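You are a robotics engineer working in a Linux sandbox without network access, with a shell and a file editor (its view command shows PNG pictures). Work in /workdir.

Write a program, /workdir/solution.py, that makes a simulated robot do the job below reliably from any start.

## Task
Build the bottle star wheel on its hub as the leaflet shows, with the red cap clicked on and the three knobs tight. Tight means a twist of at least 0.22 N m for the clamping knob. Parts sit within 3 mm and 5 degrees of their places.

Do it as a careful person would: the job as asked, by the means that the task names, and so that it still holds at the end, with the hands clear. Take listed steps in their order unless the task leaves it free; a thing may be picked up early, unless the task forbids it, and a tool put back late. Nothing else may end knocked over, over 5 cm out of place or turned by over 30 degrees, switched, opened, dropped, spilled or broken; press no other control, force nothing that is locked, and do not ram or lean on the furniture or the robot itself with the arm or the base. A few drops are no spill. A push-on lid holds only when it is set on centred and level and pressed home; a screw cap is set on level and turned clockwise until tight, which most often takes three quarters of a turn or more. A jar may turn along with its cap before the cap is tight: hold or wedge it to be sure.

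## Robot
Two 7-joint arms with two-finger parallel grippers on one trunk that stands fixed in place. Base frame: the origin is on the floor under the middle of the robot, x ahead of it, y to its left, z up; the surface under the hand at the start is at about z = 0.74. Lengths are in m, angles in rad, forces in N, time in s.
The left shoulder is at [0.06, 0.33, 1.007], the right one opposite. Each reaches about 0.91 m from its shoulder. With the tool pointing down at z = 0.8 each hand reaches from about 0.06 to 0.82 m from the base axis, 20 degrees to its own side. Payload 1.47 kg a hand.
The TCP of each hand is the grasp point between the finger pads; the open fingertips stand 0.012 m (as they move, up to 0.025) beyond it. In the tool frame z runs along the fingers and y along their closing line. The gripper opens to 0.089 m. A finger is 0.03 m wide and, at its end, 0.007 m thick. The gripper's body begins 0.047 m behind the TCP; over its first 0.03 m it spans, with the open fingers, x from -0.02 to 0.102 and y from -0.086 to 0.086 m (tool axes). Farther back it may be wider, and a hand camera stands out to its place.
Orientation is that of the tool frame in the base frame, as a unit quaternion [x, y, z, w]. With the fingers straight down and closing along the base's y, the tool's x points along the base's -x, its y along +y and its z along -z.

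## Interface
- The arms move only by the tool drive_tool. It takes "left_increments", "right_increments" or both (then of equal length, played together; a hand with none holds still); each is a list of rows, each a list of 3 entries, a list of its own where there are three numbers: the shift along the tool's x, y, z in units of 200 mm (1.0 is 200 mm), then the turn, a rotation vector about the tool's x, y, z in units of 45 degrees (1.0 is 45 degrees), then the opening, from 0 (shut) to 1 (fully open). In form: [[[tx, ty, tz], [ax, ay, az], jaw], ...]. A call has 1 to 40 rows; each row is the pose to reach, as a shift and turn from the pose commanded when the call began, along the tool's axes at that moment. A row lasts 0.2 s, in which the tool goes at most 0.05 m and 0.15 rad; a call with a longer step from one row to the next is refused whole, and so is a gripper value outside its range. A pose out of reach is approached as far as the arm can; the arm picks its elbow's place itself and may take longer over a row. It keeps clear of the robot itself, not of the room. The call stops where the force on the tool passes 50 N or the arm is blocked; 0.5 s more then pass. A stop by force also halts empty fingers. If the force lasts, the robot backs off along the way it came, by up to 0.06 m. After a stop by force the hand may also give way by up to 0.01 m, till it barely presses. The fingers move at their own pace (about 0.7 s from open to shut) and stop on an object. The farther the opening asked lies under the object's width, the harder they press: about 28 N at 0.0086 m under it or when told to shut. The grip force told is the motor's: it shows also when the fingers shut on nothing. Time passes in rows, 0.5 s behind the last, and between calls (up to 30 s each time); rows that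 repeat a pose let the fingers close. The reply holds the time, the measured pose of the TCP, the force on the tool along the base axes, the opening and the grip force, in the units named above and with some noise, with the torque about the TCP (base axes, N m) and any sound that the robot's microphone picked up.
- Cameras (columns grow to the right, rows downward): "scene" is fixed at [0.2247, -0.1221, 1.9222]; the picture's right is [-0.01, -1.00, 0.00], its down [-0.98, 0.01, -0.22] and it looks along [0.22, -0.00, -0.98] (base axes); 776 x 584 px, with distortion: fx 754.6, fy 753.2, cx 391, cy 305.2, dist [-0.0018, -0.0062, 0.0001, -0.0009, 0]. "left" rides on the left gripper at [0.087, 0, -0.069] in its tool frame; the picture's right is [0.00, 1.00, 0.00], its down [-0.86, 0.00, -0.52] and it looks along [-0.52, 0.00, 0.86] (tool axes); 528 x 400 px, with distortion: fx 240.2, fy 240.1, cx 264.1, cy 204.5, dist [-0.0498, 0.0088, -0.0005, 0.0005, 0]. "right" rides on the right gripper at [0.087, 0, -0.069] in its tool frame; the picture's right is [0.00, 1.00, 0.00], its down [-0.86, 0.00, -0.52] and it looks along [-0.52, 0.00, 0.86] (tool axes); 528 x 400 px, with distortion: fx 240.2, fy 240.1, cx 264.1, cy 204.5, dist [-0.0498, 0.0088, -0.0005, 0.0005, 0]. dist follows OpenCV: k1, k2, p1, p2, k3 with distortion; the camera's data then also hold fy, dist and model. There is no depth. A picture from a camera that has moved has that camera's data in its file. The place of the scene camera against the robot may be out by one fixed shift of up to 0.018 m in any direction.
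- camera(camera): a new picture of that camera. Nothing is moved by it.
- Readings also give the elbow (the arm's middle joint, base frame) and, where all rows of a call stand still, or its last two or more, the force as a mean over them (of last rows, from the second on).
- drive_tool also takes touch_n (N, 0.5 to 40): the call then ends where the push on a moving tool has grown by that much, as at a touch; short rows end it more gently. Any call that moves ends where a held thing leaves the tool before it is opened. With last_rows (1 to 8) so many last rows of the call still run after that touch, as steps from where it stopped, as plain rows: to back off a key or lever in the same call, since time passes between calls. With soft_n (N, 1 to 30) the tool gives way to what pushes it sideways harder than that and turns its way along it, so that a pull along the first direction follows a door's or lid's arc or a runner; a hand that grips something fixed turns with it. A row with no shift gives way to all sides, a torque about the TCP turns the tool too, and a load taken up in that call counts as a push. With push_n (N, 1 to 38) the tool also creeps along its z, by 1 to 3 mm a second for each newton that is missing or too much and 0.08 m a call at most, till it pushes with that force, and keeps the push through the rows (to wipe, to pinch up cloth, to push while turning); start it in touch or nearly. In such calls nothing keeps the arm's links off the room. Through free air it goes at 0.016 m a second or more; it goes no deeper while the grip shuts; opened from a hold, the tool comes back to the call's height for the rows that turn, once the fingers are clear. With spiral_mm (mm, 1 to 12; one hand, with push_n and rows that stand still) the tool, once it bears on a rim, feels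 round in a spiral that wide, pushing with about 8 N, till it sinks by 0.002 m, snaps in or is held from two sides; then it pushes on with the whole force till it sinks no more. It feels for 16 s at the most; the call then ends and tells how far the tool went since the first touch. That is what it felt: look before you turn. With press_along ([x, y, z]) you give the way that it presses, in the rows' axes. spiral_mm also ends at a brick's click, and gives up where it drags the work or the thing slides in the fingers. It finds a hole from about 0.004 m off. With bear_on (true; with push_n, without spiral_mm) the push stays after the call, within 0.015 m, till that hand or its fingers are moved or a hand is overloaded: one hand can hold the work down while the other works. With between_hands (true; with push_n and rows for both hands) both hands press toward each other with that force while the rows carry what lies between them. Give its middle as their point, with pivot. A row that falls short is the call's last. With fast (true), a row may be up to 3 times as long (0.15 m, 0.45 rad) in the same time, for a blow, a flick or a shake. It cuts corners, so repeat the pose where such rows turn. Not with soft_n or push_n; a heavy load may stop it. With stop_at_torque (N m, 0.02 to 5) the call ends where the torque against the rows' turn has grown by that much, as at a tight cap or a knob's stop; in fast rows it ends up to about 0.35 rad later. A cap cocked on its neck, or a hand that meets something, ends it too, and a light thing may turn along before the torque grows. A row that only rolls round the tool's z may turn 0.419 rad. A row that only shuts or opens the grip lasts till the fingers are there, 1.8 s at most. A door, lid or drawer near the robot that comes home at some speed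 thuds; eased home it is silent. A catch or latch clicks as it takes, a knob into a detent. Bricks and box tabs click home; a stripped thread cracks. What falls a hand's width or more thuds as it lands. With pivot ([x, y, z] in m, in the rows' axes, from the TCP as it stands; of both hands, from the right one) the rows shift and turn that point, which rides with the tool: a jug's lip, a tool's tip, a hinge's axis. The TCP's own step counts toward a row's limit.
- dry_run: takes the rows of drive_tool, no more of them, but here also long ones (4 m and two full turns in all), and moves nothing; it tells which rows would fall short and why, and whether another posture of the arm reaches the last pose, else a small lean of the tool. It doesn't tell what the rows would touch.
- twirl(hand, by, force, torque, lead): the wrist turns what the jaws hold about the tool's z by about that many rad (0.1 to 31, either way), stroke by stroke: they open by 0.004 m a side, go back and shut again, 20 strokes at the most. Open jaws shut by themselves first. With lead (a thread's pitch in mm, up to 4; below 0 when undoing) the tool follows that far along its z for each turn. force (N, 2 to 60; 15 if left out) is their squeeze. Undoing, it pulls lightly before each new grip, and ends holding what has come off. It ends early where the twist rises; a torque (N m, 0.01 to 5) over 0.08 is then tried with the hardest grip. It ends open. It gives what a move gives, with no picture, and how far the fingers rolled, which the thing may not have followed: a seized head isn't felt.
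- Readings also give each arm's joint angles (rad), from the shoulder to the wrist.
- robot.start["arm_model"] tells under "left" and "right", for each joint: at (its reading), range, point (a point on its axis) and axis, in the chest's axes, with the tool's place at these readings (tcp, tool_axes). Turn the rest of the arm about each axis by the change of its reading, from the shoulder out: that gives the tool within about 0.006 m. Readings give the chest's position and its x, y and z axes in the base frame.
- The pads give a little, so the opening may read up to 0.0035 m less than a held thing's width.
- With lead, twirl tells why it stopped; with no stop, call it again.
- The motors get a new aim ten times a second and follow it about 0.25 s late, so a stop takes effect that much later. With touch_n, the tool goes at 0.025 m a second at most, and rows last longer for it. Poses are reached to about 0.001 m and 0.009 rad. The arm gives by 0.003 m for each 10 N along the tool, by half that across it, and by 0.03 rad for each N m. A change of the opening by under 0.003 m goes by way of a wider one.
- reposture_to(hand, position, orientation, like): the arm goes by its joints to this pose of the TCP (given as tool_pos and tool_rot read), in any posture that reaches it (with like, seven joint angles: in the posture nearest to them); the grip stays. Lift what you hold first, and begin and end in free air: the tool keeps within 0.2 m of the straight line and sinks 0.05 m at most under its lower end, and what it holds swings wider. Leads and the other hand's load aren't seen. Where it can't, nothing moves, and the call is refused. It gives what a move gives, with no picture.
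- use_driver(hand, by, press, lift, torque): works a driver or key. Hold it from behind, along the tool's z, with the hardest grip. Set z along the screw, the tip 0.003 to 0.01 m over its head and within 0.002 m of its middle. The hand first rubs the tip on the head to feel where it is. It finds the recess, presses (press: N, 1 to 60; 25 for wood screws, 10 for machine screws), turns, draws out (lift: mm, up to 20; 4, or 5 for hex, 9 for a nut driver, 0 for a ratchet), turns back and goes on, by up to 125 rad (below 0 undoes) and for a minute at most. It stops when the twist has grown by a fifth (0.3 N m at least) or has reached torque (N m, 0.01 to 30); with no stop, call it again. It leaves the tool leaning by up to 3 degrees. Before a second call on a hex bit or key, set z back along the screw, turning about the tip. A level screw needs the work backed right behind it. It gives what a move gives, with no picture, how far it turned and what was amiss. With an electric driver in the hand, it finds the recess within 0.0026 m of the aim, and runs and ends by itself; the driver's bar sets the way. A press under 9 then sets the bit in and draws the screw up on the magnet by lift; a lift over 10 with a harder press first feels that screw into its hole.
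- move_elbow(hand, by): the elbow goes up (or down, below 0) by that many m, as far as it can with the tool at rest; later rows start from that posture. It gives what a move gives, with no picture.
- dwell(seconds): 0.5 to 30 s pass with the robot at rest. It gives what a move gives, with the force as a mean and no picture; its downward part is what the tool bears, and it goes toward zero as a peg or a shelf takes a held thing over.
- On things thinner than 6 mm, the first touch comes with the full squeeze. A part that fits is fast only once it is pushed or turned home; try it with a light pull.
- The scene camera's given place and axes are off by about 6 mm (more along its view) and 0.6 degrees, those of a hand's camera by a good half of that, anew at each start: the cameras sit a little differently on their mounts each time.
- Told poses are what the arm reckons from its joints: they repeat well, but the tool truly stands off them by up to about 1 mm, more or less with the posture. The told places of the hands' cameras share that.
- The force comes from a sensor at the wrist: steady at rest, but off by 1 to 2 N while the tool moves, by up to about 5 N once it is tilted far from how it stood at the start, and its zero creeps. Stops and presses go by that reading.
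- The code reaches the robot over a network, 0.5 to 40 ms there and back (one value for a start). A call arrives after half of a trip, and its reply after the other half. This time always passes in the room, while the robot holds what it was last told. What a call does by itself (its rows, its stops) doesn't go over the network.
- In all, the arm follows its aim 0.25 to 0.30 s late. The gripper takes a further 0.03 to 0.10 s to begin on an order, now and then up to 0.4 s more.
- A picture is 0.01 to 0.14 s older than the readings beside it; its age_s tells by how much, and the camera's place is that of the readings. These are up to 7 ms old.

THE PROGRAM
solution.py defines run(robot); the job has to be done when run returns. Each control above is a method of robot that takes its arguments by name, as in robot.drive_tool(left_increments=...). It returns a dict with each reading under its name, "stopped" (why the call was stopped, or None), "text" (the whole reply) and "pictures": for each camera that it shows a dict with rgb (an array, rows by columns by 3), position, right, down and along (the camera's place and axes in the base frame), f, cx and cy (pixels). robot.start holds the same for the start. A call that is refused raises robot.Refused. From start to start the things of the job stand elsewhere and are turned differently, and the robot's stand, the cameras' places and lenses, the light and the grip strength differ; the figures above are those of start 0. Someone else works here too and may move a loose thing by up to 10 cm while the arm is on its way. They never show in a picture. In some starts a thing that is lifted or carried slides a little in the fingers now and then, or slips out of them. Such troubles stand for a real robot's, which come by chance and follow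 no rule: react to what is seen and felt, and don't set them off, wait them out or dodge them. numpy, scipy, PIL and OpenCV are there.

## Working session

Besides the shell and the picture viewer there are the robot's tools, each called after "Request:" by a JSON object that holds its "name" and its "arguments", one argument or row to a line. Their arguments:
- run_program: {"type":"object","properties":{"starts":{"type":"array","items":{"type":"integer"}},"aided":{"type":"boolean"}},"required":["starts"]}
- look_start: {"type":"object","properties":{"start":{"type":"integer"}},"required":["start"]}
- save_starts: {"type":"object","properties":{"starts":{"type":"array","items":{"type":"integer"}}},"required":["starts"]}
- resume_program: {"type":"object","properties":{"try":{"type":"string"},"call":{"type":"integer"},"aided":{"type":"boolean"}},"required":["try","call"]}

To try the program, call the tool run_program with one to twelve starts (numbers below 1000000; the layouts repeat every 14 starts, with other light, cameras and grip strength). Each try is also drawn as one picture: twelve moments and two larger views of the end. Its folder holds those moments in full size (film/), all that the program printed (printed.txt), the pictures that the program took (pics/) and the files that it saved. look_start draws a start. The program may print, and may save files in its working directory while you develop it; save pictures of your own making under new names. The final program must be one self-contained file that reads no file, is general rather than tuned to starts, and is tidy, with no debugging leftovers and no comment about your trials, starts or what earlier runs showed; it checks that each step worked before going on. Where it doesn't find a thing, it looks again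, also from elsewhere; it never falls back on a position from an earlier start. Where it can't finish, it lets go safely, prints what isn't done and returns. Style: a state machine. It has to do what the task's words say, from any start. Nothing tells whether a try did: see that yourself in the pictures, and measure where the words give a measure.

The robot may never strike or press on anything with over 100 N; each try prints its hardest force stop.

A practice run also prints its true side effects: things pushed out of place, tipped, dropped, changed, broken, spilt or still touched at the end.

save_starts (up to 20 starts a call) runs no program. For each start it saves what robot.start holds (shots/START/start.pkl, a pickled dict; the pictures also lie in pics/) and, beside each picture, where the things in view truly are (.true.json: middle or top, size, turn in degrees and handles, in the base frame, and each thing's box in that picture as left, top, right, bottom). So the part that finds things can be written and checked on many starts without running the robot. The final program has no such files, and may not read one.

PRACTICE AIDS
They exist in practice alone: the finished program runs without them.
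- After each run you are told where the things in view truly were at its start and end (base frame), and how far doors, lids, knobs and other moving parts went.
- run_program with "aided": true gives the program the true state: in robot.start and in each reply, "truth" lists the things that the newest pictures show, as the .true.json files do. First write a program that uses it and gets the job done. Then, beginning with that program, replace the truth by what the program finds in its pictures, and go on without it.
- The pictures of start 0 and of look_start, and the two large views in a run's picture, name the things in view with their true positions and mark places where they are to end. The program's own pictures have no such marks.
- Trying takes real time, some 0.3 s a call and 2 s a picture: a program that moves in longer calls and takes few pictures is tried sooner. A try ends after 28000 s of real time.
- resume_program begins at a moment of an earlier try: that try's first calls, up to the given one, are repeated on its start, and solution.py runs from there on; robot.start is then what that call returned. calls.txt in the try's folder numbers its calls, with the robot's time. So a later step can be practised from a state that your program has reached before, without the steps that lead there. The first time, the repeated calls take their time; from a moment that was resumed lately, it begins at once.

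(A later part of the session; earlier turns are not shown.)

View /workdir/view/m0.png

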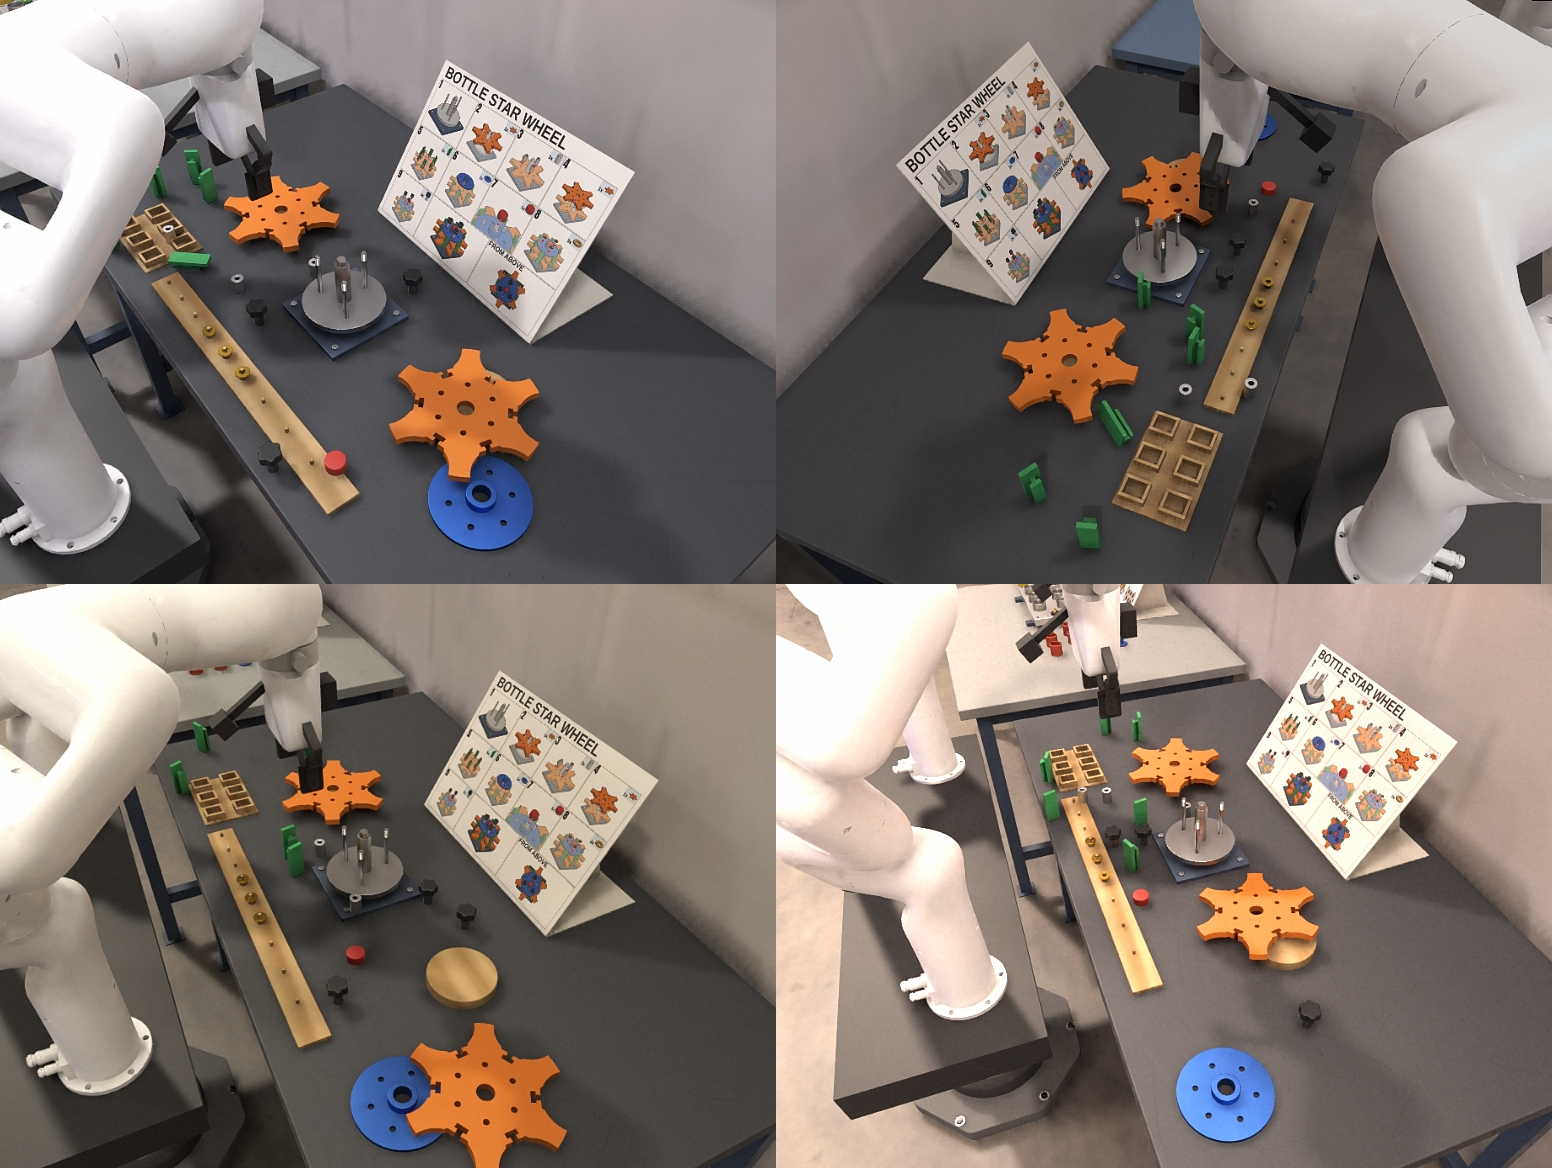

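View /workdir/view/leaf.png

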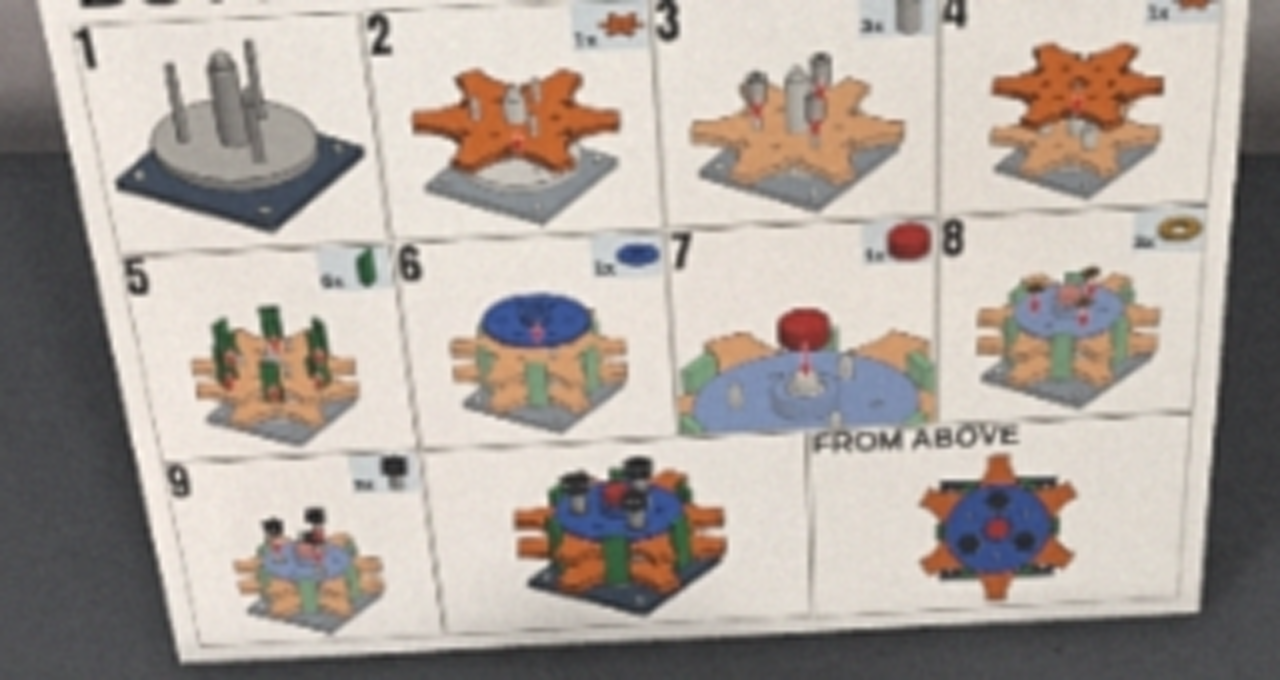

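View /workdir/view/m1.png

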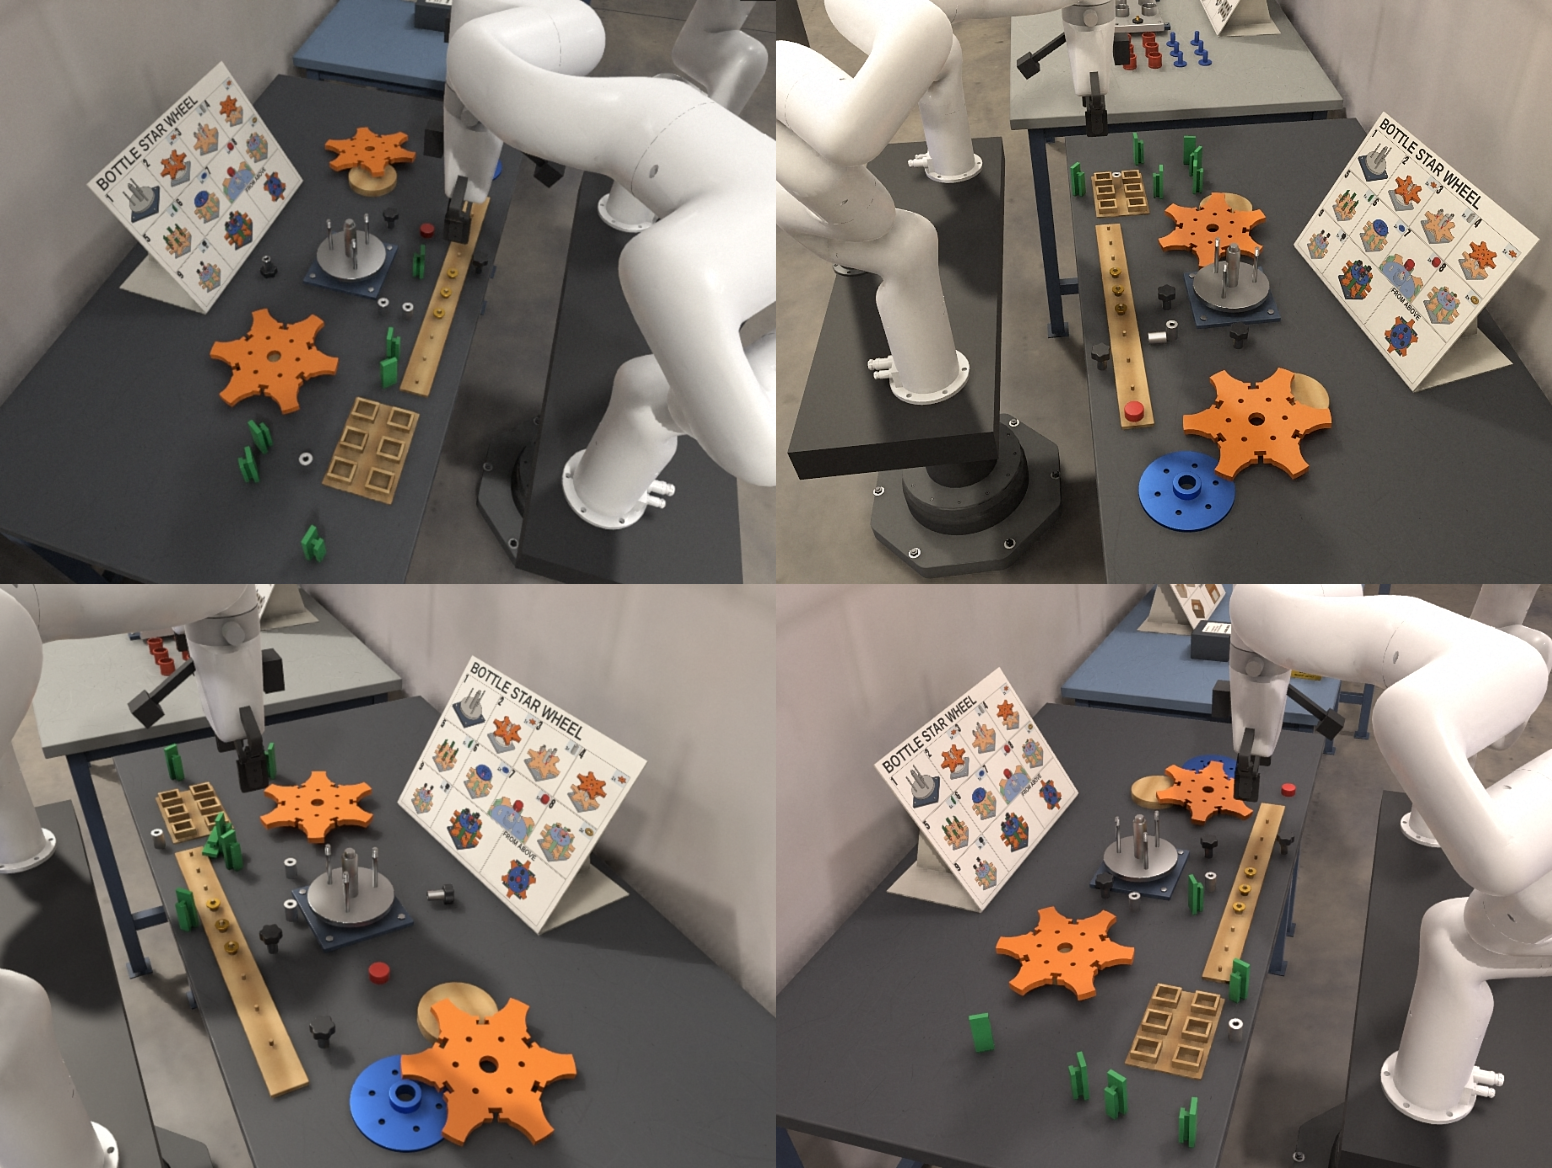

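View /workdir/view/m2.png

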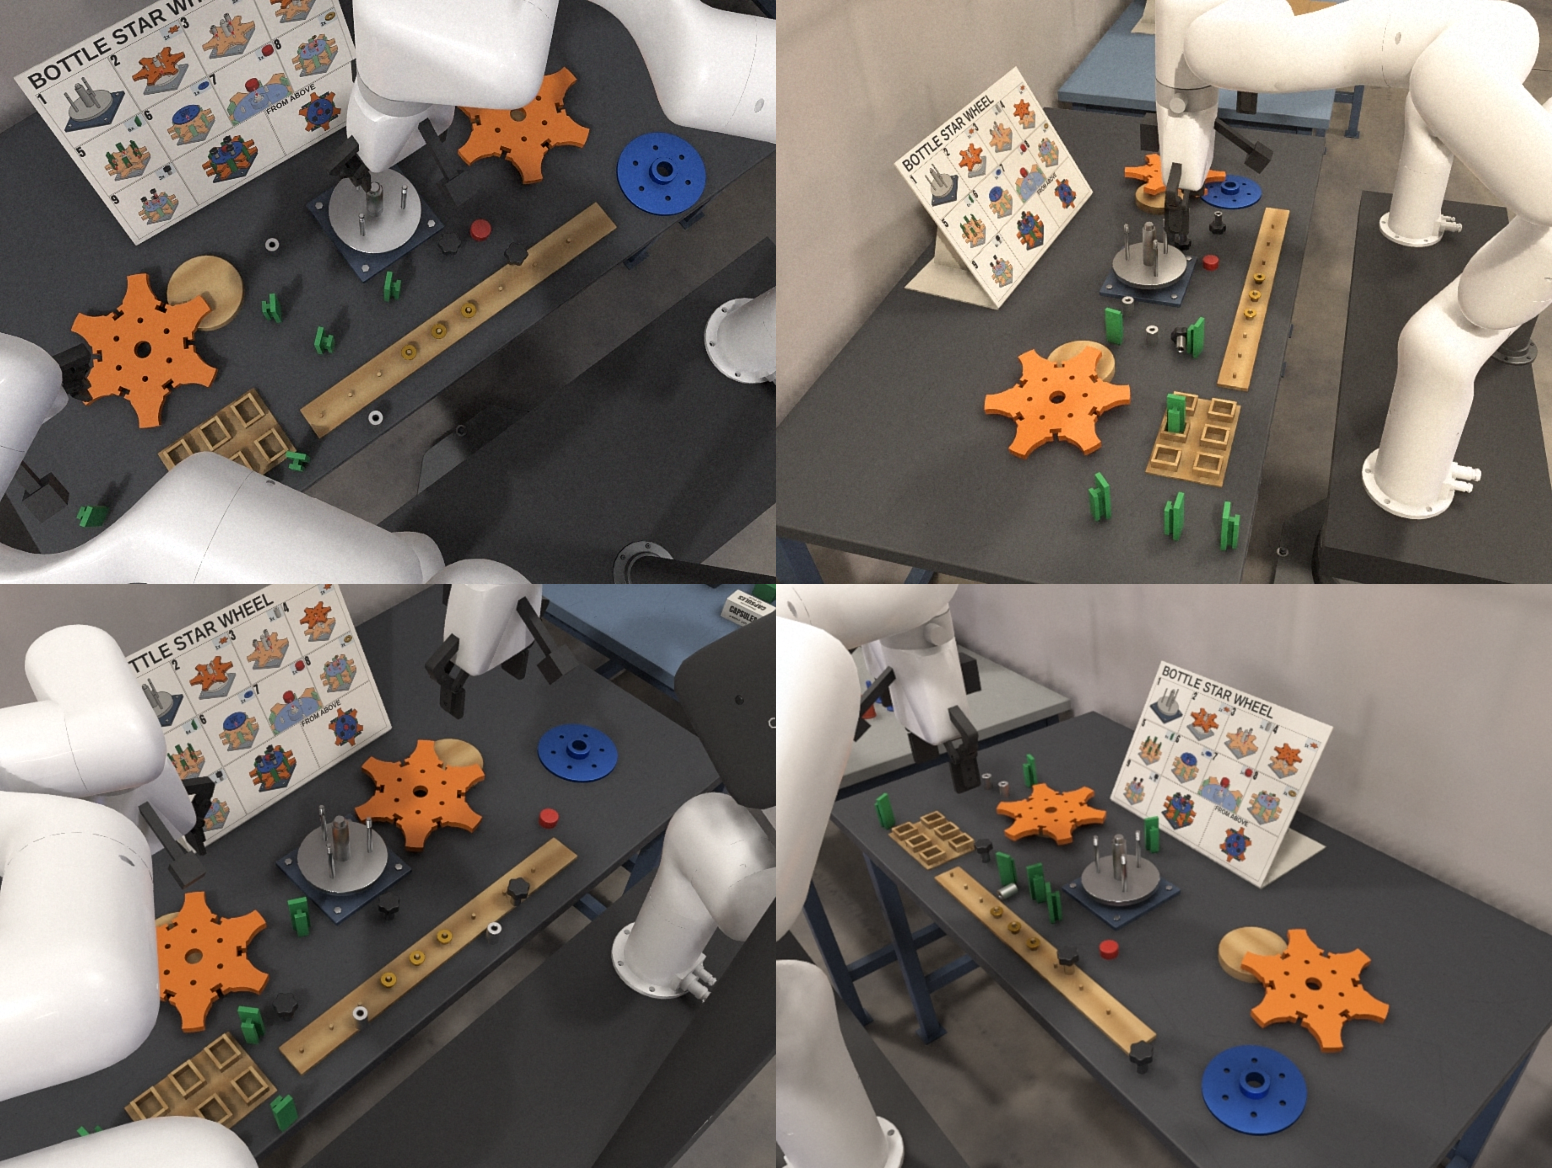

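Request:
{"name": "look_start", "arguments": {
  "start": 13
}}

```text
clock: 0.0
left_tool_pos: [0.4301, 0.1706, 1.0714]
left_tool_rot: [0.001, 1.0, 0.0, 0.0]
left_contact_force: [0.0, 0.0, 0.0]
left_wrist_torque: [0.0, 0.0, 0.0]
left_opening: 0.0889
left_grasp_force: 0.1
left_joint angles: [0.688, -0.267, -0.243, 2.011, -0.065, 1.391, -2.677]
left_elbow: [0.046, 0.3581, 1.3032]
right_tool_pos: [0.414, -0.2078, 1.0527]
right_tool_rot: [0.0, 1.0, -0.001, 0.002]
right_contact_force: [0.0, 0.0, 0.0]
right_wrist_torque: [0.0, 0.0, 0.0]
right_opening: 0.0889
right_grasp_force: 0.0
right_joint angles: [1.391, -0.579, -0.813, 2.131, -0.415, 1.443, -2.417]
right_elbow: [0.074, -0.4651, 1.2718]
chest position: [-0.0001, 0.0, 1.0071]
chest axes: [[1.0, 0.0004, 0.0], [-0.0004, 1.0, 0.0], [0.0, 0.0, 1.0]]
pictures: runs/002_start13/pics/000_scene.png, runs/002_start13/pics/000_right.png, runs/002_start13/pics/000_left.png
```

View /workdir/runs/002_start13/pics/000_scene.png

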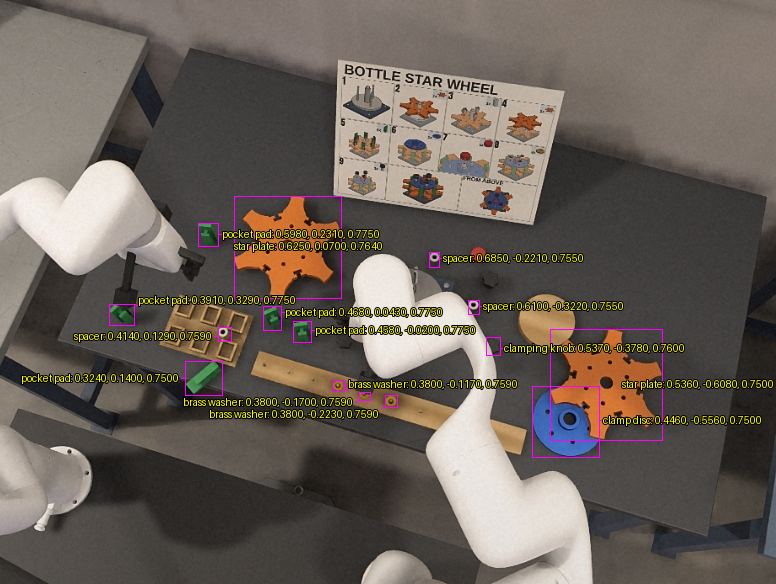

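```bash
cd /workdir; ls -R runs; python3 -c "
import pickle
for i in range(14):
    d=pickle.load(open(f'shots/{i}/start.pkl','rb'))
    s=d['pictures']['scene']; l=d['pictures']['left']; r=d['pictures']['right']
    print(i,s['position'],s['along'],s['f'],s['rgb'].shape,'|',l['f'],l['rgb'].shape,r['f'],d['left_tool_pos'],d['right_tool_pos'],d['chest position'], d['left_tool_rot'], d['right_tool_rot'])
"
```

```text
runs:
002_start13

runs/002_start13:
pics

runs/002_start13/pics:
000_left.json
000_left.png
000_right.json
000_right.png
000_scene.json
000_scene.png
0 [ 0.2247 -0.1221  1.9222] [ 0.2186 -0.0019 -0.9758] 754.6 (584, 776, 3) | 240.2 (400, 528, 3) 240.2 [0.4521, 0.0982, 1.0521] [0.4286, -0.2641, 1.0863] [0.0, 0.0001, 1.0069] [0.0, 1.0, 0.0, 0.0] [-0.001, 1.0, 0.0, 0.0]
1 [ 0.1129 -0.9256  1.5617] [ 0.4262  0.5651 -0.7064] 690.7 (584, 776, 3) | 240.2 (400, 528, 3) 240.2 [0.511, 0.0864, 1.0954] [0.4131, -0.2084, 1.045] [0.0, -0.0001, 1.0071] [0.0, 1.0, 0.002, 0.0] [0.004, 1.0, 0.0, -0.001]
2 [0.2098 0.7097 1.5871] [ 0.2387 -0.6182 -0.7489] 630.7 (584, 776, 3) | 240.2 (400, 528, 3) 240.2 [0.366, 0.139, 1.1285] [0.4327, -0.1638, 1.0557] [-0.0001, 0.0, 1.007] [0.0, 1.0, 0.001, -0.001] [-0.001, 1.0, 0.0, 0.0]
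3 [ 0.1889 -0.9672  1.5395] [ 0.313   0.6664 -0.6767] 657.5 (584, 776, 3) | 240.2 (400, 528, 3) 240.2 [0.3642, 0.1436, 1.0984] [0.4133, -0.2079, 1.0501] [-0.0, 0.0001, 1.007] [0.0, 1.0, 0.0, 0.0] [0.002, 1.0, 0.001, 0.0]
4 [ 0.1797 -0.9576  1.5263] [ 0.2396  0.6731 -0.6997] 588.0 (584, 776, 3) | 240.2 (400, 528, 3) 240.2 [0.4321, 0.1665, 1.0719] [0.3593, -0.1566, 1.1072] [-0.0, -0.0, 1.0069] [0.0, 1.0, 0.0, 0.0] [0.001, 1.0, 0.0, 0.001]
5 [0.2614 0.7883 1.6213] [ 0.1879 -0.6099 -0.7699] 608.6 (584, 776, 3) | 240.2 (400, 528, 3) 240.2 [0.3412, 0.1915, 1.1069] [0.3837, -0.0779, 1.1111] [0.0001, 0.0, 1.0071] [0.001, 1.0, 0.0, 0.0] [-0.001, 1.0, 0.0, 0.0]
6 [ 0.3145 -1.3052  1.6921] [ 0.1148  0.7652 -0.6335] 811.4 (584, 776, 3) | 240.2 (400, 528, 3) 240.2 [0.3725, 0.1211, 1.1077] [0.3571, -0.1612, 1.1015] [-0.0001, -0.0001, 1.007] [0.0, 1.0, 0.0, 0.0] [0.0, 1.0, 0.0, 0.0]
7 [ 0.2035 -0.8856  1.5409] [ 0.3135  0.6958 -0.6462] 742.7 (584, 776, 3) | 240.2 (400, 528, 3) 240.2 [0.3989, 0.2337, 1.0767] [0.3711, -0.1247, 1.0921] [-0.0001, 0.0001, 1.0071] [-0.001, 1.0, 0.0, -0.002] [0.0, 1.0, 0.0, 0.0]
8 [0.2154 1.1173 1.6313] [ 0.2004 -0.7692 -0.6068] 811.4 (584, 776, 3) | 240.2 (400, 528, 3) 240.2 [0.3509, 0.1739, 1.0989] [0.3777, -0.1026, 1.116] [0.0, -0.0001, 1.007] [0.0, 1.0, 0.0, 0.0] [-0.001, 1.0, 0.0, 0.0]
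9 [0.1753 0.2392 1.902 ] [ 0.2064 -0.1484 -0.9671] 811.4 (584, 776, 3) | 240.2 (400, 528, 3) 240.2 [0.4314, 0.4535, 1.1368] [0.4627, 0.0137, 1.1057] [0.0001, 0.0001, 1.0068] [0.0, 1.0, 0.0, 0.0] [0.0, 1.0, 0.0, 0.0]
10 [0.2171 1.1203 1.6444] [ 0.1909 -0.764  -0.6164] 811.4 (584, 776, 3) | 240.2 (400, 528, 3) 240.2 [0.4066, 0.22, 1.0776] [0.3731, -0.1187, 1.0904] [0.0001, 0.0001, 1.0069] [0.001, 1.0, 0.0, 0.0] [0.0, 1.0, 0.0, 0.0]
11 [-0.1243  0.3352  1.7508] [ 0.4348 -0.3781 -0.8173] 800.3 (584, 776, 3) | 240.2 (400, 528, 3) 240.2 [0.4258, 0.182, 1.0518] [0.333, -0.2063, 1.137] [0.0, 0.0, 1.0068] [-0.001, 1.0, 0.0, 0.0] [0.0, 1.0, 0.001, 0.0]
12 [ 0.0404 -0.8976  1.5014] [ 0.5335  0.5746 -0.6207] 689.1 (584, 776, 3) | 240.2 (400, 528, 3) 240.2 [0.441, 0.1406, 1.0492] [0.3441, -0.1871, 1.1092] [-0.0, 0.0003, 1.0068] [0.0, 1.0, 0.001, 0.0] [0.0, 1.0, 0.0, 0.001]
13 [ 0.0805 -0.33    2.2907] [ 0.3005  0.0884 -0.9497] 811.4 (584, 776, 3) | 240.2 (400, 528, 3) 240.2 [0.4301, 0.1706, 1.0714] [0.414, -0.2078, 1.0527] [-0.0001, 0.0, 1.0071] [0.001, 1.0, 0.0, 0.0] [0.0, 1.0, -0.001, 0.002]
```

```bash
mkdir -p /workdir/dev; cd /workdir; cat > dev/base0.py <<'E'
import time, pickle
import numpy as np
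from scipy.spatial.transform import Rotation as Rot

def pose(r, h):
    T=np.eye(4); T[:3,:3]=Rot.from_quat(r[h+'_tool_rot']).as_matrix(); T[:3,3]=r[h+'_tool_pos']; return T
def down(p, yaw=0., tilt=0., roll=0.):
    T=np.eye(4); T[:3,:3]=(Rot.from_euler('z',yaw,degrees=True)*Rot.from_quat([0,1,0,0])*Rot.from_euler('y',tilt,degrees=True)*Rot.from_euler('x',roll,degrees=True)).as_matrix(); T[:3,3]=p; return T
class B:
    def __init__(s, robot):
        s.r=robot; s.last=robot.start; s.jaw={h:min(1,robot.start[h+'_opening']/0.0889) for h in('left','right')}; s.shots=[]
    def T(s,h): return pose(s.last,h)
    def rows(s,h,T,jaw,step,rstep):
        D=np.linalg.inv(s.T(h))@T
        rv=Rot.from_matrix(D[:3,:3]).as_rotvec(); t=D[:3,3]
        n=int(max(1,np.ceil(np.linalg.norm(t)/step),np.ceil(np.linalg.norm(rv)/rstep)))
        return [[list(t*k/n/0.2),list(rv*k/n/(np.pi/4)),jaw] for k in range(1,n+1)]
    def move(s,h,T,jaw=None,step=0.04,rstep=0.13,hold=0,verbose=True,**kw):
        if jaw is not None: s.jaw[h]=jaw
        rows=s.rows(h,T,s.jaw[h],step,rstep)
        rows+= [rows[-1]]*hold
        t0=time.time()
        s.last=s.r.drive_tool(**{h+'_increments':rows[:40]},**kw)
        E=np.linalg.inv(T)@s.T(h)
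        if verbose: print(h,'move',len(rows),'err mm',np.round((s.T(h)[:3,3]-T[:3,3])*1e3,1),np.round(Rot.from_matrix(E[:3,:3]).as_rotvec(),4),'F',s.last[h+'_contact_force'],'Tq',s.last[h+'_wrist_torque'],'op',s.last[h+'_opening'],s.last[h+'_grasp_force'],'stop',s.last['stopped'],'t',s.last['clock'],'real %.1f'%(time.time()-t0),list(s.last.get('pictures',{})))
        if len(rows)>40 and not s.last['stopped']: return s.move(h,T,jaw,step,rstep,hold,verbose,**kw)
        return s.last
    def shot(s,c,tag=''):
        t0=time.time()
        r=s.r.camera(camera=c)
        p=dict(r['pictures'][c]); p['tag']=tag; p['cam']=c
        p['read']={k:v for k,v in r.items() if k not in('pictures',)}
        s.shots.append(p); print('shot',len(s.shots)-1,c,tag,'real %.1f'%(time.time()-t0))
        return p
    def save(s,name='shots.pkl'):
        pickle.dump(s.shots,open(name,'wb'))
CAM=np.array([0.087,0,-0.069])
def look(target,dist,yaw=0,tilt=0,roll=0):
    T=down([0,0,0],yaw,tilt,roll); R=T[:3,:3]
    a=R@np.array([-0.5174,0,0.8557])
    T[:3,3]=np.array(target)-a*dist-R@CAM
    return T
E
cat > dev/e1.py <<'E'
def run(robot):
    b=B(robot)
    print([m for m in dir(robot) if not m.startswith('_')])
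    r=b.move('left',down([0.35,0.40,1.1]))
    print(r['text'])
    hub=[0.54,-0.135,0.79]
    for yaw,tilt,d in [(0,0,0.27),(0,31,0.2),(60,0,0.24),(-25,0,0.24),(90,-20,0.24),(0,-20,0.24)]:
        b.move('right',look(hub,d,yaw,tilt)); p=b.shot('right','hub')
    print(p['read']['text'])
    b.move('right',down([0.66,-0.08,0.98],0,-25)); b.shot('right','leaflet')
    b.move('right',down([0.45,-0.3,1.0],0,0))
    b.move('right',look([0.41,-0.548,0.75],0.2,0,0)); b.shot('right','disc')
    b.move('right',look([0.41,-0.548,0.75],0.15,0,31)); b.shot('right','disc')
    b.move('right',look([0.563,-0.515,0.76],0.2,0,31)); b.shot('right','plate')
    b.move('right',look([0.29,-0.35,0.75],0.19,0,0)); b.shot('right','cap')
    b.move('right',look([0.33,-0.12,0.76],0.18,0,0)); b.shot('right','washers')
    b.move('right',down([0.35,-0.40,1.1]))
    b.move('left',look([0.575,0.12,0.77],0.19,0,31)); b.shot('left','plate')
    b.move('left',look([0.575,0.12,0.77],0.22,0,0)); b.shot('left','plate')
    b.move('left',look([0.534,0.349,0.80],0.2,0,0)); b.shot('left','pad')
    b.move('left',look([0.534,0.349,0.81],0.1,0,31)); b.shot('left','pad')
    b.move('left',look([0.534,0.349,0.79],0.2,0,0))
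    b.move('left',look([0.534,0.349,0.785],0.16,10,-20)); b.shot('left','pad')
    b.move('left',look([0.534,0.349,0.785],0.16,-50,-20)); b.shot('left','pad')
    b.move('left',look([0.534,0.349,0.79],0.22,0,0))
    b.move('left',look([0.338,0.136,0.77],0.2,0,0)); b.shot('left','pad')
    b.move('left',down([0.35,0.40,1.1]))
    b.shot('scene')
    b.save()
E
cat dev/base0.py dev/e1.py > solution.py; python3 -c "
import sys; sys.path.insert(0,'dev')
from base0 import *
print(np.round(look([0.54,-0.135,0.79],0.2,0,31),3)); print(np.round(look([0.54,-0.135,0.79],0.24,0,-20),3)); print(np.round(look([0.534,0.349,0.81],0.1,0,31),3)); print(np.round(look([0.534,0.349,0.785],0.16,10,-20),3))
import pickle
d=pickle.load(open('shots/0/start.pkl','rb'))
s=d['pictures']['scene']
def bp(u,v,z):
    r=s['along']+s['right']*(u-s['cx'])/s['f']+s['down']*(v-s['cy'])/s['fy']; return s['position']+r*(z-s['position'][2])/r[2]
print(bp(402,288,0.75),bp(538,438,0.755),bp(383,358,0.77), bp(360,157,0.74))
"
```

```text
[[-0.857  0.    -0.515  0.578]
 [ 0.     1.     0.    -0.135]
 [ 0.515  0.    -0.857  0.886]
 [ 0.     0.     0.     1.   ]]
[[-0.94   0.     0.342  0.458]
 [ 0.     1.     0.    -0.135]
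 [-0.342  0.    -0.94   0.905]
 [ 0.     0.     0.     1.   ]]
[[-0.857  0.    -0.515  0.573]
 [ 0.     1.     0.     0.349]
 [ 0.515  0.    -0.857  0.806]
 [ 0.     0.     0.     1.   ]]
[[-0.925 -0.174  0.337  0.515]
 [-0.163  0.985  0.059  0.346]
 [-0.342 -0.    -0.94   0.85 ]
 [ 0.     0.     0.     1.   ]]
[ 0.51540083 -0.1422298   0.75      ] [ 0.27631749 -0.34672343  0.755     ] [ 0.39941231 -0.11129148  0.77      ] [ 0.74553908 -0.07456185  0.74      ]
```

```bash
cd /workdir; sed -i 's/hub=\[0.54,-0.135,0.79\]/hub=[0.528,-0.15,0.80]/; s/(0,31,0.2),(60/(0,31,0.215),(60/; s/look(\[0.534,0.349,0.81\],0.1,0,31)/look([0.534,0.349,0.81],0.11,0,31)/; s/down(\[0.66,-0.08,0.98\],0,-25)/down([0.62,-0.08,1.0],0,-25)/' dev/e1.py; cat dev/base0.py dev/e1.py > solution.py
```

```text
(no output)
```

Request:
{"name": "run_program", "arguments": {
  "starts": [0]
}}

```text
start 0: the program ran to its end; ended at 56 s after 45 calls; force stops 0; side effects: none; picture: runs/003_start0/film.png
truly, at the start (base frame, m): star plate middle [0.575, 0.12, 0.764], turned -82.0 degrees; star plate middle [0.563, -0.515, 0.759], turned 3.0 degrees; pocket pad middle [0.294, 0.261, 0.775], turned 25.0 degrees; pocket pad middle [0.412, 0.122, 0.775], turned 61.0 degrees; pocket pad middle [0.662, -0.117, 0.775], turned -179.0 degrees; pocket pad middle [0.379, 0.335, 0.775], turned -129.0 degrees; pocket pad middle [0.534, 0.349, 0.775], turned 40.0 degrees; pocket pad middle [0.338, 0.136, 0.764], turned -10.0 degrees; spacer middle [0.412, -0.121, 0.755], turned 177.0 degrees; brass washer middle [0.33, -0.067, 0.759], turned -90.0 degrees; spacer middle [0.433, -0.279, 0.755], turned 146.0 degrees; brass washer middle [0.33, -0.12, 0.759], turned -90.0 degrees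; spacer middle [0.42, -0.042, 0.755], turned -51.0 degrees; brass washer middle [0.33, -0.173, 0.759], turned -90.0 degrees; clamp disc middle [0.408, -0.548, 0.75], turned -76.0 degrees; clamping knob middle [0.638, -0.048, 0.76], turned -178.0 degrees
truly, at the end (base frame, m): star plate middle [0.575, 0.12, 0.764], turned -82.0 degrees; star plate middle [0.563, -0.515, 0.759], turned 3.0 degrees; pocket pad middle [0.294, 0.261, 0.775], turned 25.0 degrees; pocket pad middle [0.412, 0.122, 0.775], turned 61.0 degrees; pocket pad middle [0.662, -0.117, 0.775], turned -179.0 degrees; pocket pad middle [0.379, 0.335, 0.775], turned -129.0 degrees; pocket pad middle [0.534, 0.349, 0.775], turned 40.0 degrees; pocket pad middle [0.338, 0.136, 0.764], turned -10.0 degrees; spacer middle [0.412, -0.121, 0.755], turned 177.0 degrees; brass washer middle [0.33, -0.067, 0.759], turned -90.0 degrees; spacer middle [0.433, -0.279, 0.755], turned 146.0 degrees; brass washer middle [0.33, -0.12, 0.759], turned -90.0 degrees; spacer middle [0.42, -0.042, 0.755], turned -51.0 degrees; brass washer middle [0.33, -0.173, 0.759], turned -90.0 degrees; clamp disc middle [0.408, -0.548, 0.75], turned -76.0 degrees; clamping knob middle [0.638, -0.048, 0.76], turned -178.0 degrees
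ove 5 err mm [-1.  -0.6  0.6] [-0.0005 -0.0026  0.0019] F [-0.5, -0.2, 0.3] Tq [0.0, -0.09, -0.01] op 0.0889 0.0 stop None t 25.9 real 0.9 []
shot 8 right disc real 0.6
right move 5 err mm [ 0.1  1.3 -0.9] [-0.0014 -0.0007 -0.0025] F [-0.3, -0.5, -0.1] Tq [0.03, -0.04, -0.04] op 0.0889 0.0 stop None t 27.9 real 0.8 []
shot 9 right plate real 0.5
right move 10 err mm [-0.4 -1.3  0.8] [ 0.002  0.002 -0.004] F [-0.1, 0.0, -0.1] Tq [-0.01, -0.01, 0.01] op 0.0889 0.0 stop None t 30.7 real 1.1 []
shot 10 right cap real 1.1
right move 6 err mm [ 0.5 -0.4 -0.1] [0.002 0.    0.006] F [0.2, -0.6, 0.1] Tq [0.09, 0.0, 0.01] op 0.0889 0.1 stop None t 32.5 real 0.8 []
shot 11 right washers real 0.6
right move 10 err mm [ 1.  -0.4 -0.5] [-0.002 -0.002 -0.004] F [0.0, -0.4, -0.6] Tq [0.04, 0.01, 0.0] op 0.0889 0.0 stop None t 35.1 real 1.1 []
left move 12 err mm [-3.4  2.5  1.8] [-0.0011 -0.007   0.0039] F [-1.6, -1.6, -1.5] Tq [0.2, -0.09, -0.13] op 0.0889 0.0 stop None t 38.4 real 1.5 []
shot 12 left plate real 1.0
left move 5 err mm [-0.1  0.4  0.9] [ 0.002  0.004 -0.004] F [-0.2, -0.3, -0.3] Tq [0.04, -0.02, -0.01] op 0.0889 0.1 stop None t 40.2 real 0.8 []
shot 13 left plate real 0.5
left move 6 err mm [0.3 0.2 0.5] [-0.006 -0.002  0.   ] F [0.2, 0.1, 0.0] Tq [-0.01, 0.03, 0.0] op 0.0889 0.0 stop None t 42.8 real 1.0 []
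shot 14 left pad real 0.5
left move 5 err mm [ 0.7 -0.6  0.4] [ 0.0025  0.0037 -0.0014] F [-1.4, -1.5, -1.1] Tq [0.18, -0.1, -0.12] op 0.0889 0.1 stop None t 44.4 real 0.7 []
shot 15 left pad real 0.9
left move 5 err mm [-1.4  0.7 -0.8] [-0.002 -0.008  0.002] F [-0.4, 0.7, -0.3] Tq [-0.09, -0.04, 0.0] op 0.0889 0.0 stop None t 46.0 real 0.7 []
left move 3 err mm [ 0.5 -1.   0.2] [0.0063 0.0067 0.0028] F [0.7, 0.8, 0.8] Tq [-0.14, 0.14, -0.03] op 0.0889 0.0 stop None t 47.3 real 0.5 []
shot 16 left pad real 0.5
left move 9 err mm [-0.8 -3.2 -0.5] [-0.0821 -0.0052 -0.2107] F [0.7, 0.5, 1.1] Tq [-0.04, 0.16, -0.06] op 0.0889 0.1 stop None t 49.6 real 1.0 []
shot 17 left pad real 1.0
left move 6 err mm [ 0.4 -1.2  1.1] [-0.004  0.006  0.   ] F [-0.2, 0.2, -0.4] Tq [-0.04, -0.02, 0.0] op 0.0889 0.2 stop None t 51.6 real 0.8 []
left move 8 err mm [0.1 0.  0.2] [ 0.     0.002 -0.002] F [0.1, -0.2, -0.4] Tq [0.02, 0.02, 0.0] op 0.0889 0.1 stop None t 53.7 real 0.8 []
shot 18 left pad real 0.5
left move 9 err mm [-1.5  0.5 -0.5] [ 0.006 -0.004  0.002] F [-0.1, 0.0, -0.3] Tq [-0.01, 0.01, 0.01] op 0.0889 0.1 stop None t 56.1 real 0.9 []
shot 19 scene  real 1.3
```

```bash
cd /workdir; ls runs/003_start0 runs/003_start0/pics | head -80; head -c 3800 runs/003_start0/printed.txt; head -5 runs/003_start0/calls.txt | cut -c1-200
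```

```text
runs/003_start0:
calls.txt
film
film.png
pics
printed.txt
shots.pkl
solution.py

runs/003_start0/pics:
000_left.json
000_left.png
000_right.json
000_right.png
000_scene.json
000_scene.png
003_right.json
003_right.png
006_right.json
006_right.png
008_right.json
008_right.png
011_right.json
011_right.png
013_right.json
013_right.png
016_right.json
016_right.png
018_right.json
018_right.png
022_right.json
022_right.png
024_right.json
024_right.png
026_right.json
026_right.png
029_right.json
029_right.png
031_right.json
031_right.png
035_left.json
035_left.png
037_left.json
037_left.png
039_left.json
039_left.png
042_left.json
042_left.png
045_left.json
045_left.png
048_left.json
048_left.png
051_left.json
051_left.png
054_scene.json
054_scene.png
['Refused', 'start']
left move 9 err mm [ 0.  -0.1 -0.5] [ 0.004 -0.002  0.002] F [-0.1, -0.1, -0.3] Tq [0.01, -0.01, -0.01] op 0.0889 0.1 stop None t 2.4 real 1.1 []
clock: 2.4
left_tool_pos: [0.35, 0.3999, 1.0995]
left_tool_rot: [0.001, 1.0, -0.002, 0.001]
left_contact_force: [-0.1, -0.1, -0.3]
left_wrist_torque: [0.01, -0.01, -0.01]
left_opening: 0.0889
left_grasp_force: 0.1
left_joint angles: [0.508, -0.716, -0.48, 2.185, -0.305, 1.609, -3.023]
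left_elbow: [-0.065, 0.4281, 1.2591]
right_tool_pos: [0.4286, -0.2643, 1.0861]
right_tool_rot: [0.0, 1.0, 0.0, 0.0]
right_contact_force: [0.2, -0.1, -0.4]
right_wrist_torque: [0.02, 0.03, 0.01]
right_opening: 0.0889
right_grasp_force: 0.0
right_joint angles: [1.555, -0.78, -0.911, 2.007, -0.593, 1.66, -2.389]
right_elbow: [0.0989, -0.5141, 1.2378]
left joints allow a turn about the tool's z of: [1.222, -6.283]
chest position: [0.0, 0.0001, 1.0069]
chest axes: [[1.0, 0.0, 0.0], [0.0, 1.0, 0.0], [0.0, 0.0, 1.0]]
right move 5 err mm [-0.2 -0.3  0.3] [0.004 0.004 0.   ] F [-0.1, -0.1, 0.3] Tq [0.01, -0.01, 0.0] op 0.0889 0.1 stop None t 4.0 real 0.6 []
shot 0 right hub real 0.5
right move 5 err mm [0.6 0.5 0.5] [-0.0082 -0.0026 -0.0002] F [-0.3, -0.1, 0.8] Tq [-0.02, -0.09, 0.0] op 0.0889 0.1 stop None t 5.6 real 0.6 []
shot 1 right hub real 0.7
right move 9 err mm [ 0.2 -0.  -0.1] [ 0.0045  0.0003 -0.0018] F [0.3, 0.2, -0.1] Tq [-0.03, 0.02, 0.01] op 0.0889 0.1 stop None t 8.2 real 1.1 []
shot 2 right hub real 0.8
right move 12 err mm [-0.4 -0.2 -0.3] [-0.0004 -0.002   0.0012] F [0.3, -0.2, 0.2] Tq [0.02, 0.04, 0.0] op 0.0889 0.1 stop None t 11.2 real 1.2 []
shot 3 right hub real 1.3
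right move 16 err mm [-8.7 27.   5.6] [0.0904 0.0555 0.5456] F [0.1, -0.6, 0.0] Tq [0.07, 0.0, 0.02] op 0.0889 0.0 stop None t 14.3 real 1.4 []
shot 4 right hub real 0.9
right move 8 err mm [-0.5  0.5 -0.3] [ 0.0129 -0.0026  0.0038] F [-0.2, -0.5, -0.3] Tq [0.08, -0.04, 0.02] op 0.0889 0.1 stop None t 16.5 real 1.0 []
shot 5 right hub real 1.2
taken
right move 6 err mm [-0.2  0.7 -0.4] [-0.0024  0.0051 -0.0015] F [0.1, -0.1, 0.0] Tq [0.05, 0.03, 0.01] op 0.0889 0.0 stop None t 18.5 real 0.8 []
shot 6 right leaflet real 0.6
right move 7 err mm [ 1.1 -0.9 -0.4] [-0.008 -0.008 -0.002] F [0.1, -0.1, 0.1] Tq [0.02, 0.02, 0.0] op 0.0889 0.0 stop None t 20.5 real 0.9 []
right move 8 err mm [-0.3 -0.2  1.4] [0.006 0.006 0.002] F [-0.1, -0.3, -0.2] Tq [0.04, -0.01, 0.01] op 0.0889 0.0 stop None t 23.4 real 1.1 []
shot 7 right disc real 1.1
right move 5 err mm [-1.  -0.6  0.6] [-0.0005 -0.0026  0.0019] F [-0.5, -0.2, 0.3] Tq [0.0, -0.09, -0.01] op 0.0889 0.0 stop None t 25.9 real 0.9 []
shot 8 right disc real 0.6
right move 5 err mm [ 0.1  1.3 -0.9] [-0.0014 -0.0007 -0.0025] F [-0.3, -0.5, -0.1] Tq [0.03, -0.04, -0.04] op 0.0889 0.0 stop None t 27.9 real 0.8 []
shot 9 right plate real 0.5
right move 10 err mm [-0.4 -1.3  0.8] [ 0.002  0.002 -0.004] F [-0.1, 0.0, -0.1] Tq [-0.01, -0.01, 0.01] op 0.0889 0.0 stop None t 30.7 real 1.1 []
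shot 10 right cap real 1.1
right move 6 err mm [ 0.5 -0.4 -0.1] [0.002 0.    0.006] F [0.2, -0.6, 0.1] Tq [0.09, 0.0, 0.01] op 0.0889 0.1 stop None t 32.5 real 0.8 []
shot 11 right washers real 0.6
right move 10 err mm [ 1.  -0.4 -0.5] [-0.002 -0.002 -0.004] F [0.0, -0.4, -0.6] Tq [0.04, 0.01, 0.0] op 0.0889 0.0 stop None t 35.1 real 1.1 []
left move 12 err mm [-3.4  2.5  1.8] [-0.0011 -0.007   0.0039] F [-1.6, -1.6, -1.5] Tq [0.2, -0.09, -0.13] op 0.0889 0.0 stop None t 38.4 real 1.5 []
shot 12 left plate real 1.0
left move 5 err mm [-0.1  0.4  0.9] [ 0.002  0.004 -0.004] F [-0.2, -0.3, -0.3] Tq [0.04, -0.02, -0.01] op 0.0889 0.1 stop None t 40.2 real 0.8 []
shot 13 left plate real 0.5
left move 6 err mm [0.3 0.2 0.5] [-0.006 -0.002  0.   ] F [0.2, 0.1, 0.0] Tq [-0.01, 0.03, 0.0] op 0.08891 2.4 s drive_tool
2 4.0 s drive_tool
3 4.0 s camera
4 5.6 s drive_tool
5 5.6 s camera
```

```bash
cd /workdir; cat > dev/mont.py <<'E'
import cv2, numpy as np
def mont(ims,path,cols=2,fx=1.5,rgb=True):
    ims=[cv2.resize(np.ascontiguousarray(i),None,fx=fx,fy=fx,interpolation=cv2.INTER_CUBIC) for i in ims]
    h=max(i.shape[0] for i in ims); w=max(i.shape[1] for i in ims)
    rows=(len(ims)+cols-1)//cols
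    out=np.zeros((rows*h,cols*w,3),np.uint8)
    for k,i in enumerate(ims):
        out[(k//cols)*h:(k//cols)*h+i.shape[0],(k%cols)*w:(k%cols)*w+i.shape[1]]=i
    cv2.imwrite(path,out[...,::-1] if rgb else out)
E
python3 - <<'E'
import sys,pickle; sys.path.insert(0,'dev')
from mont import *
S=pickle.load(open('runs/003_start0/shots.pkl','rb'))
mont([S[i]['rgb'] for i in (0,1,2,5)],'view/a.png')
mont([S[i]['rgb'] for i in (7,8,12,13)],'view/b.png')
mont([S[i]['rgb'] for i in (14,15,16,18)],'view/c.png')
mont([S[i]['rgb'] for i in (6,10,11,9)],'view/d.png')
E
```

```text
(no output)
```

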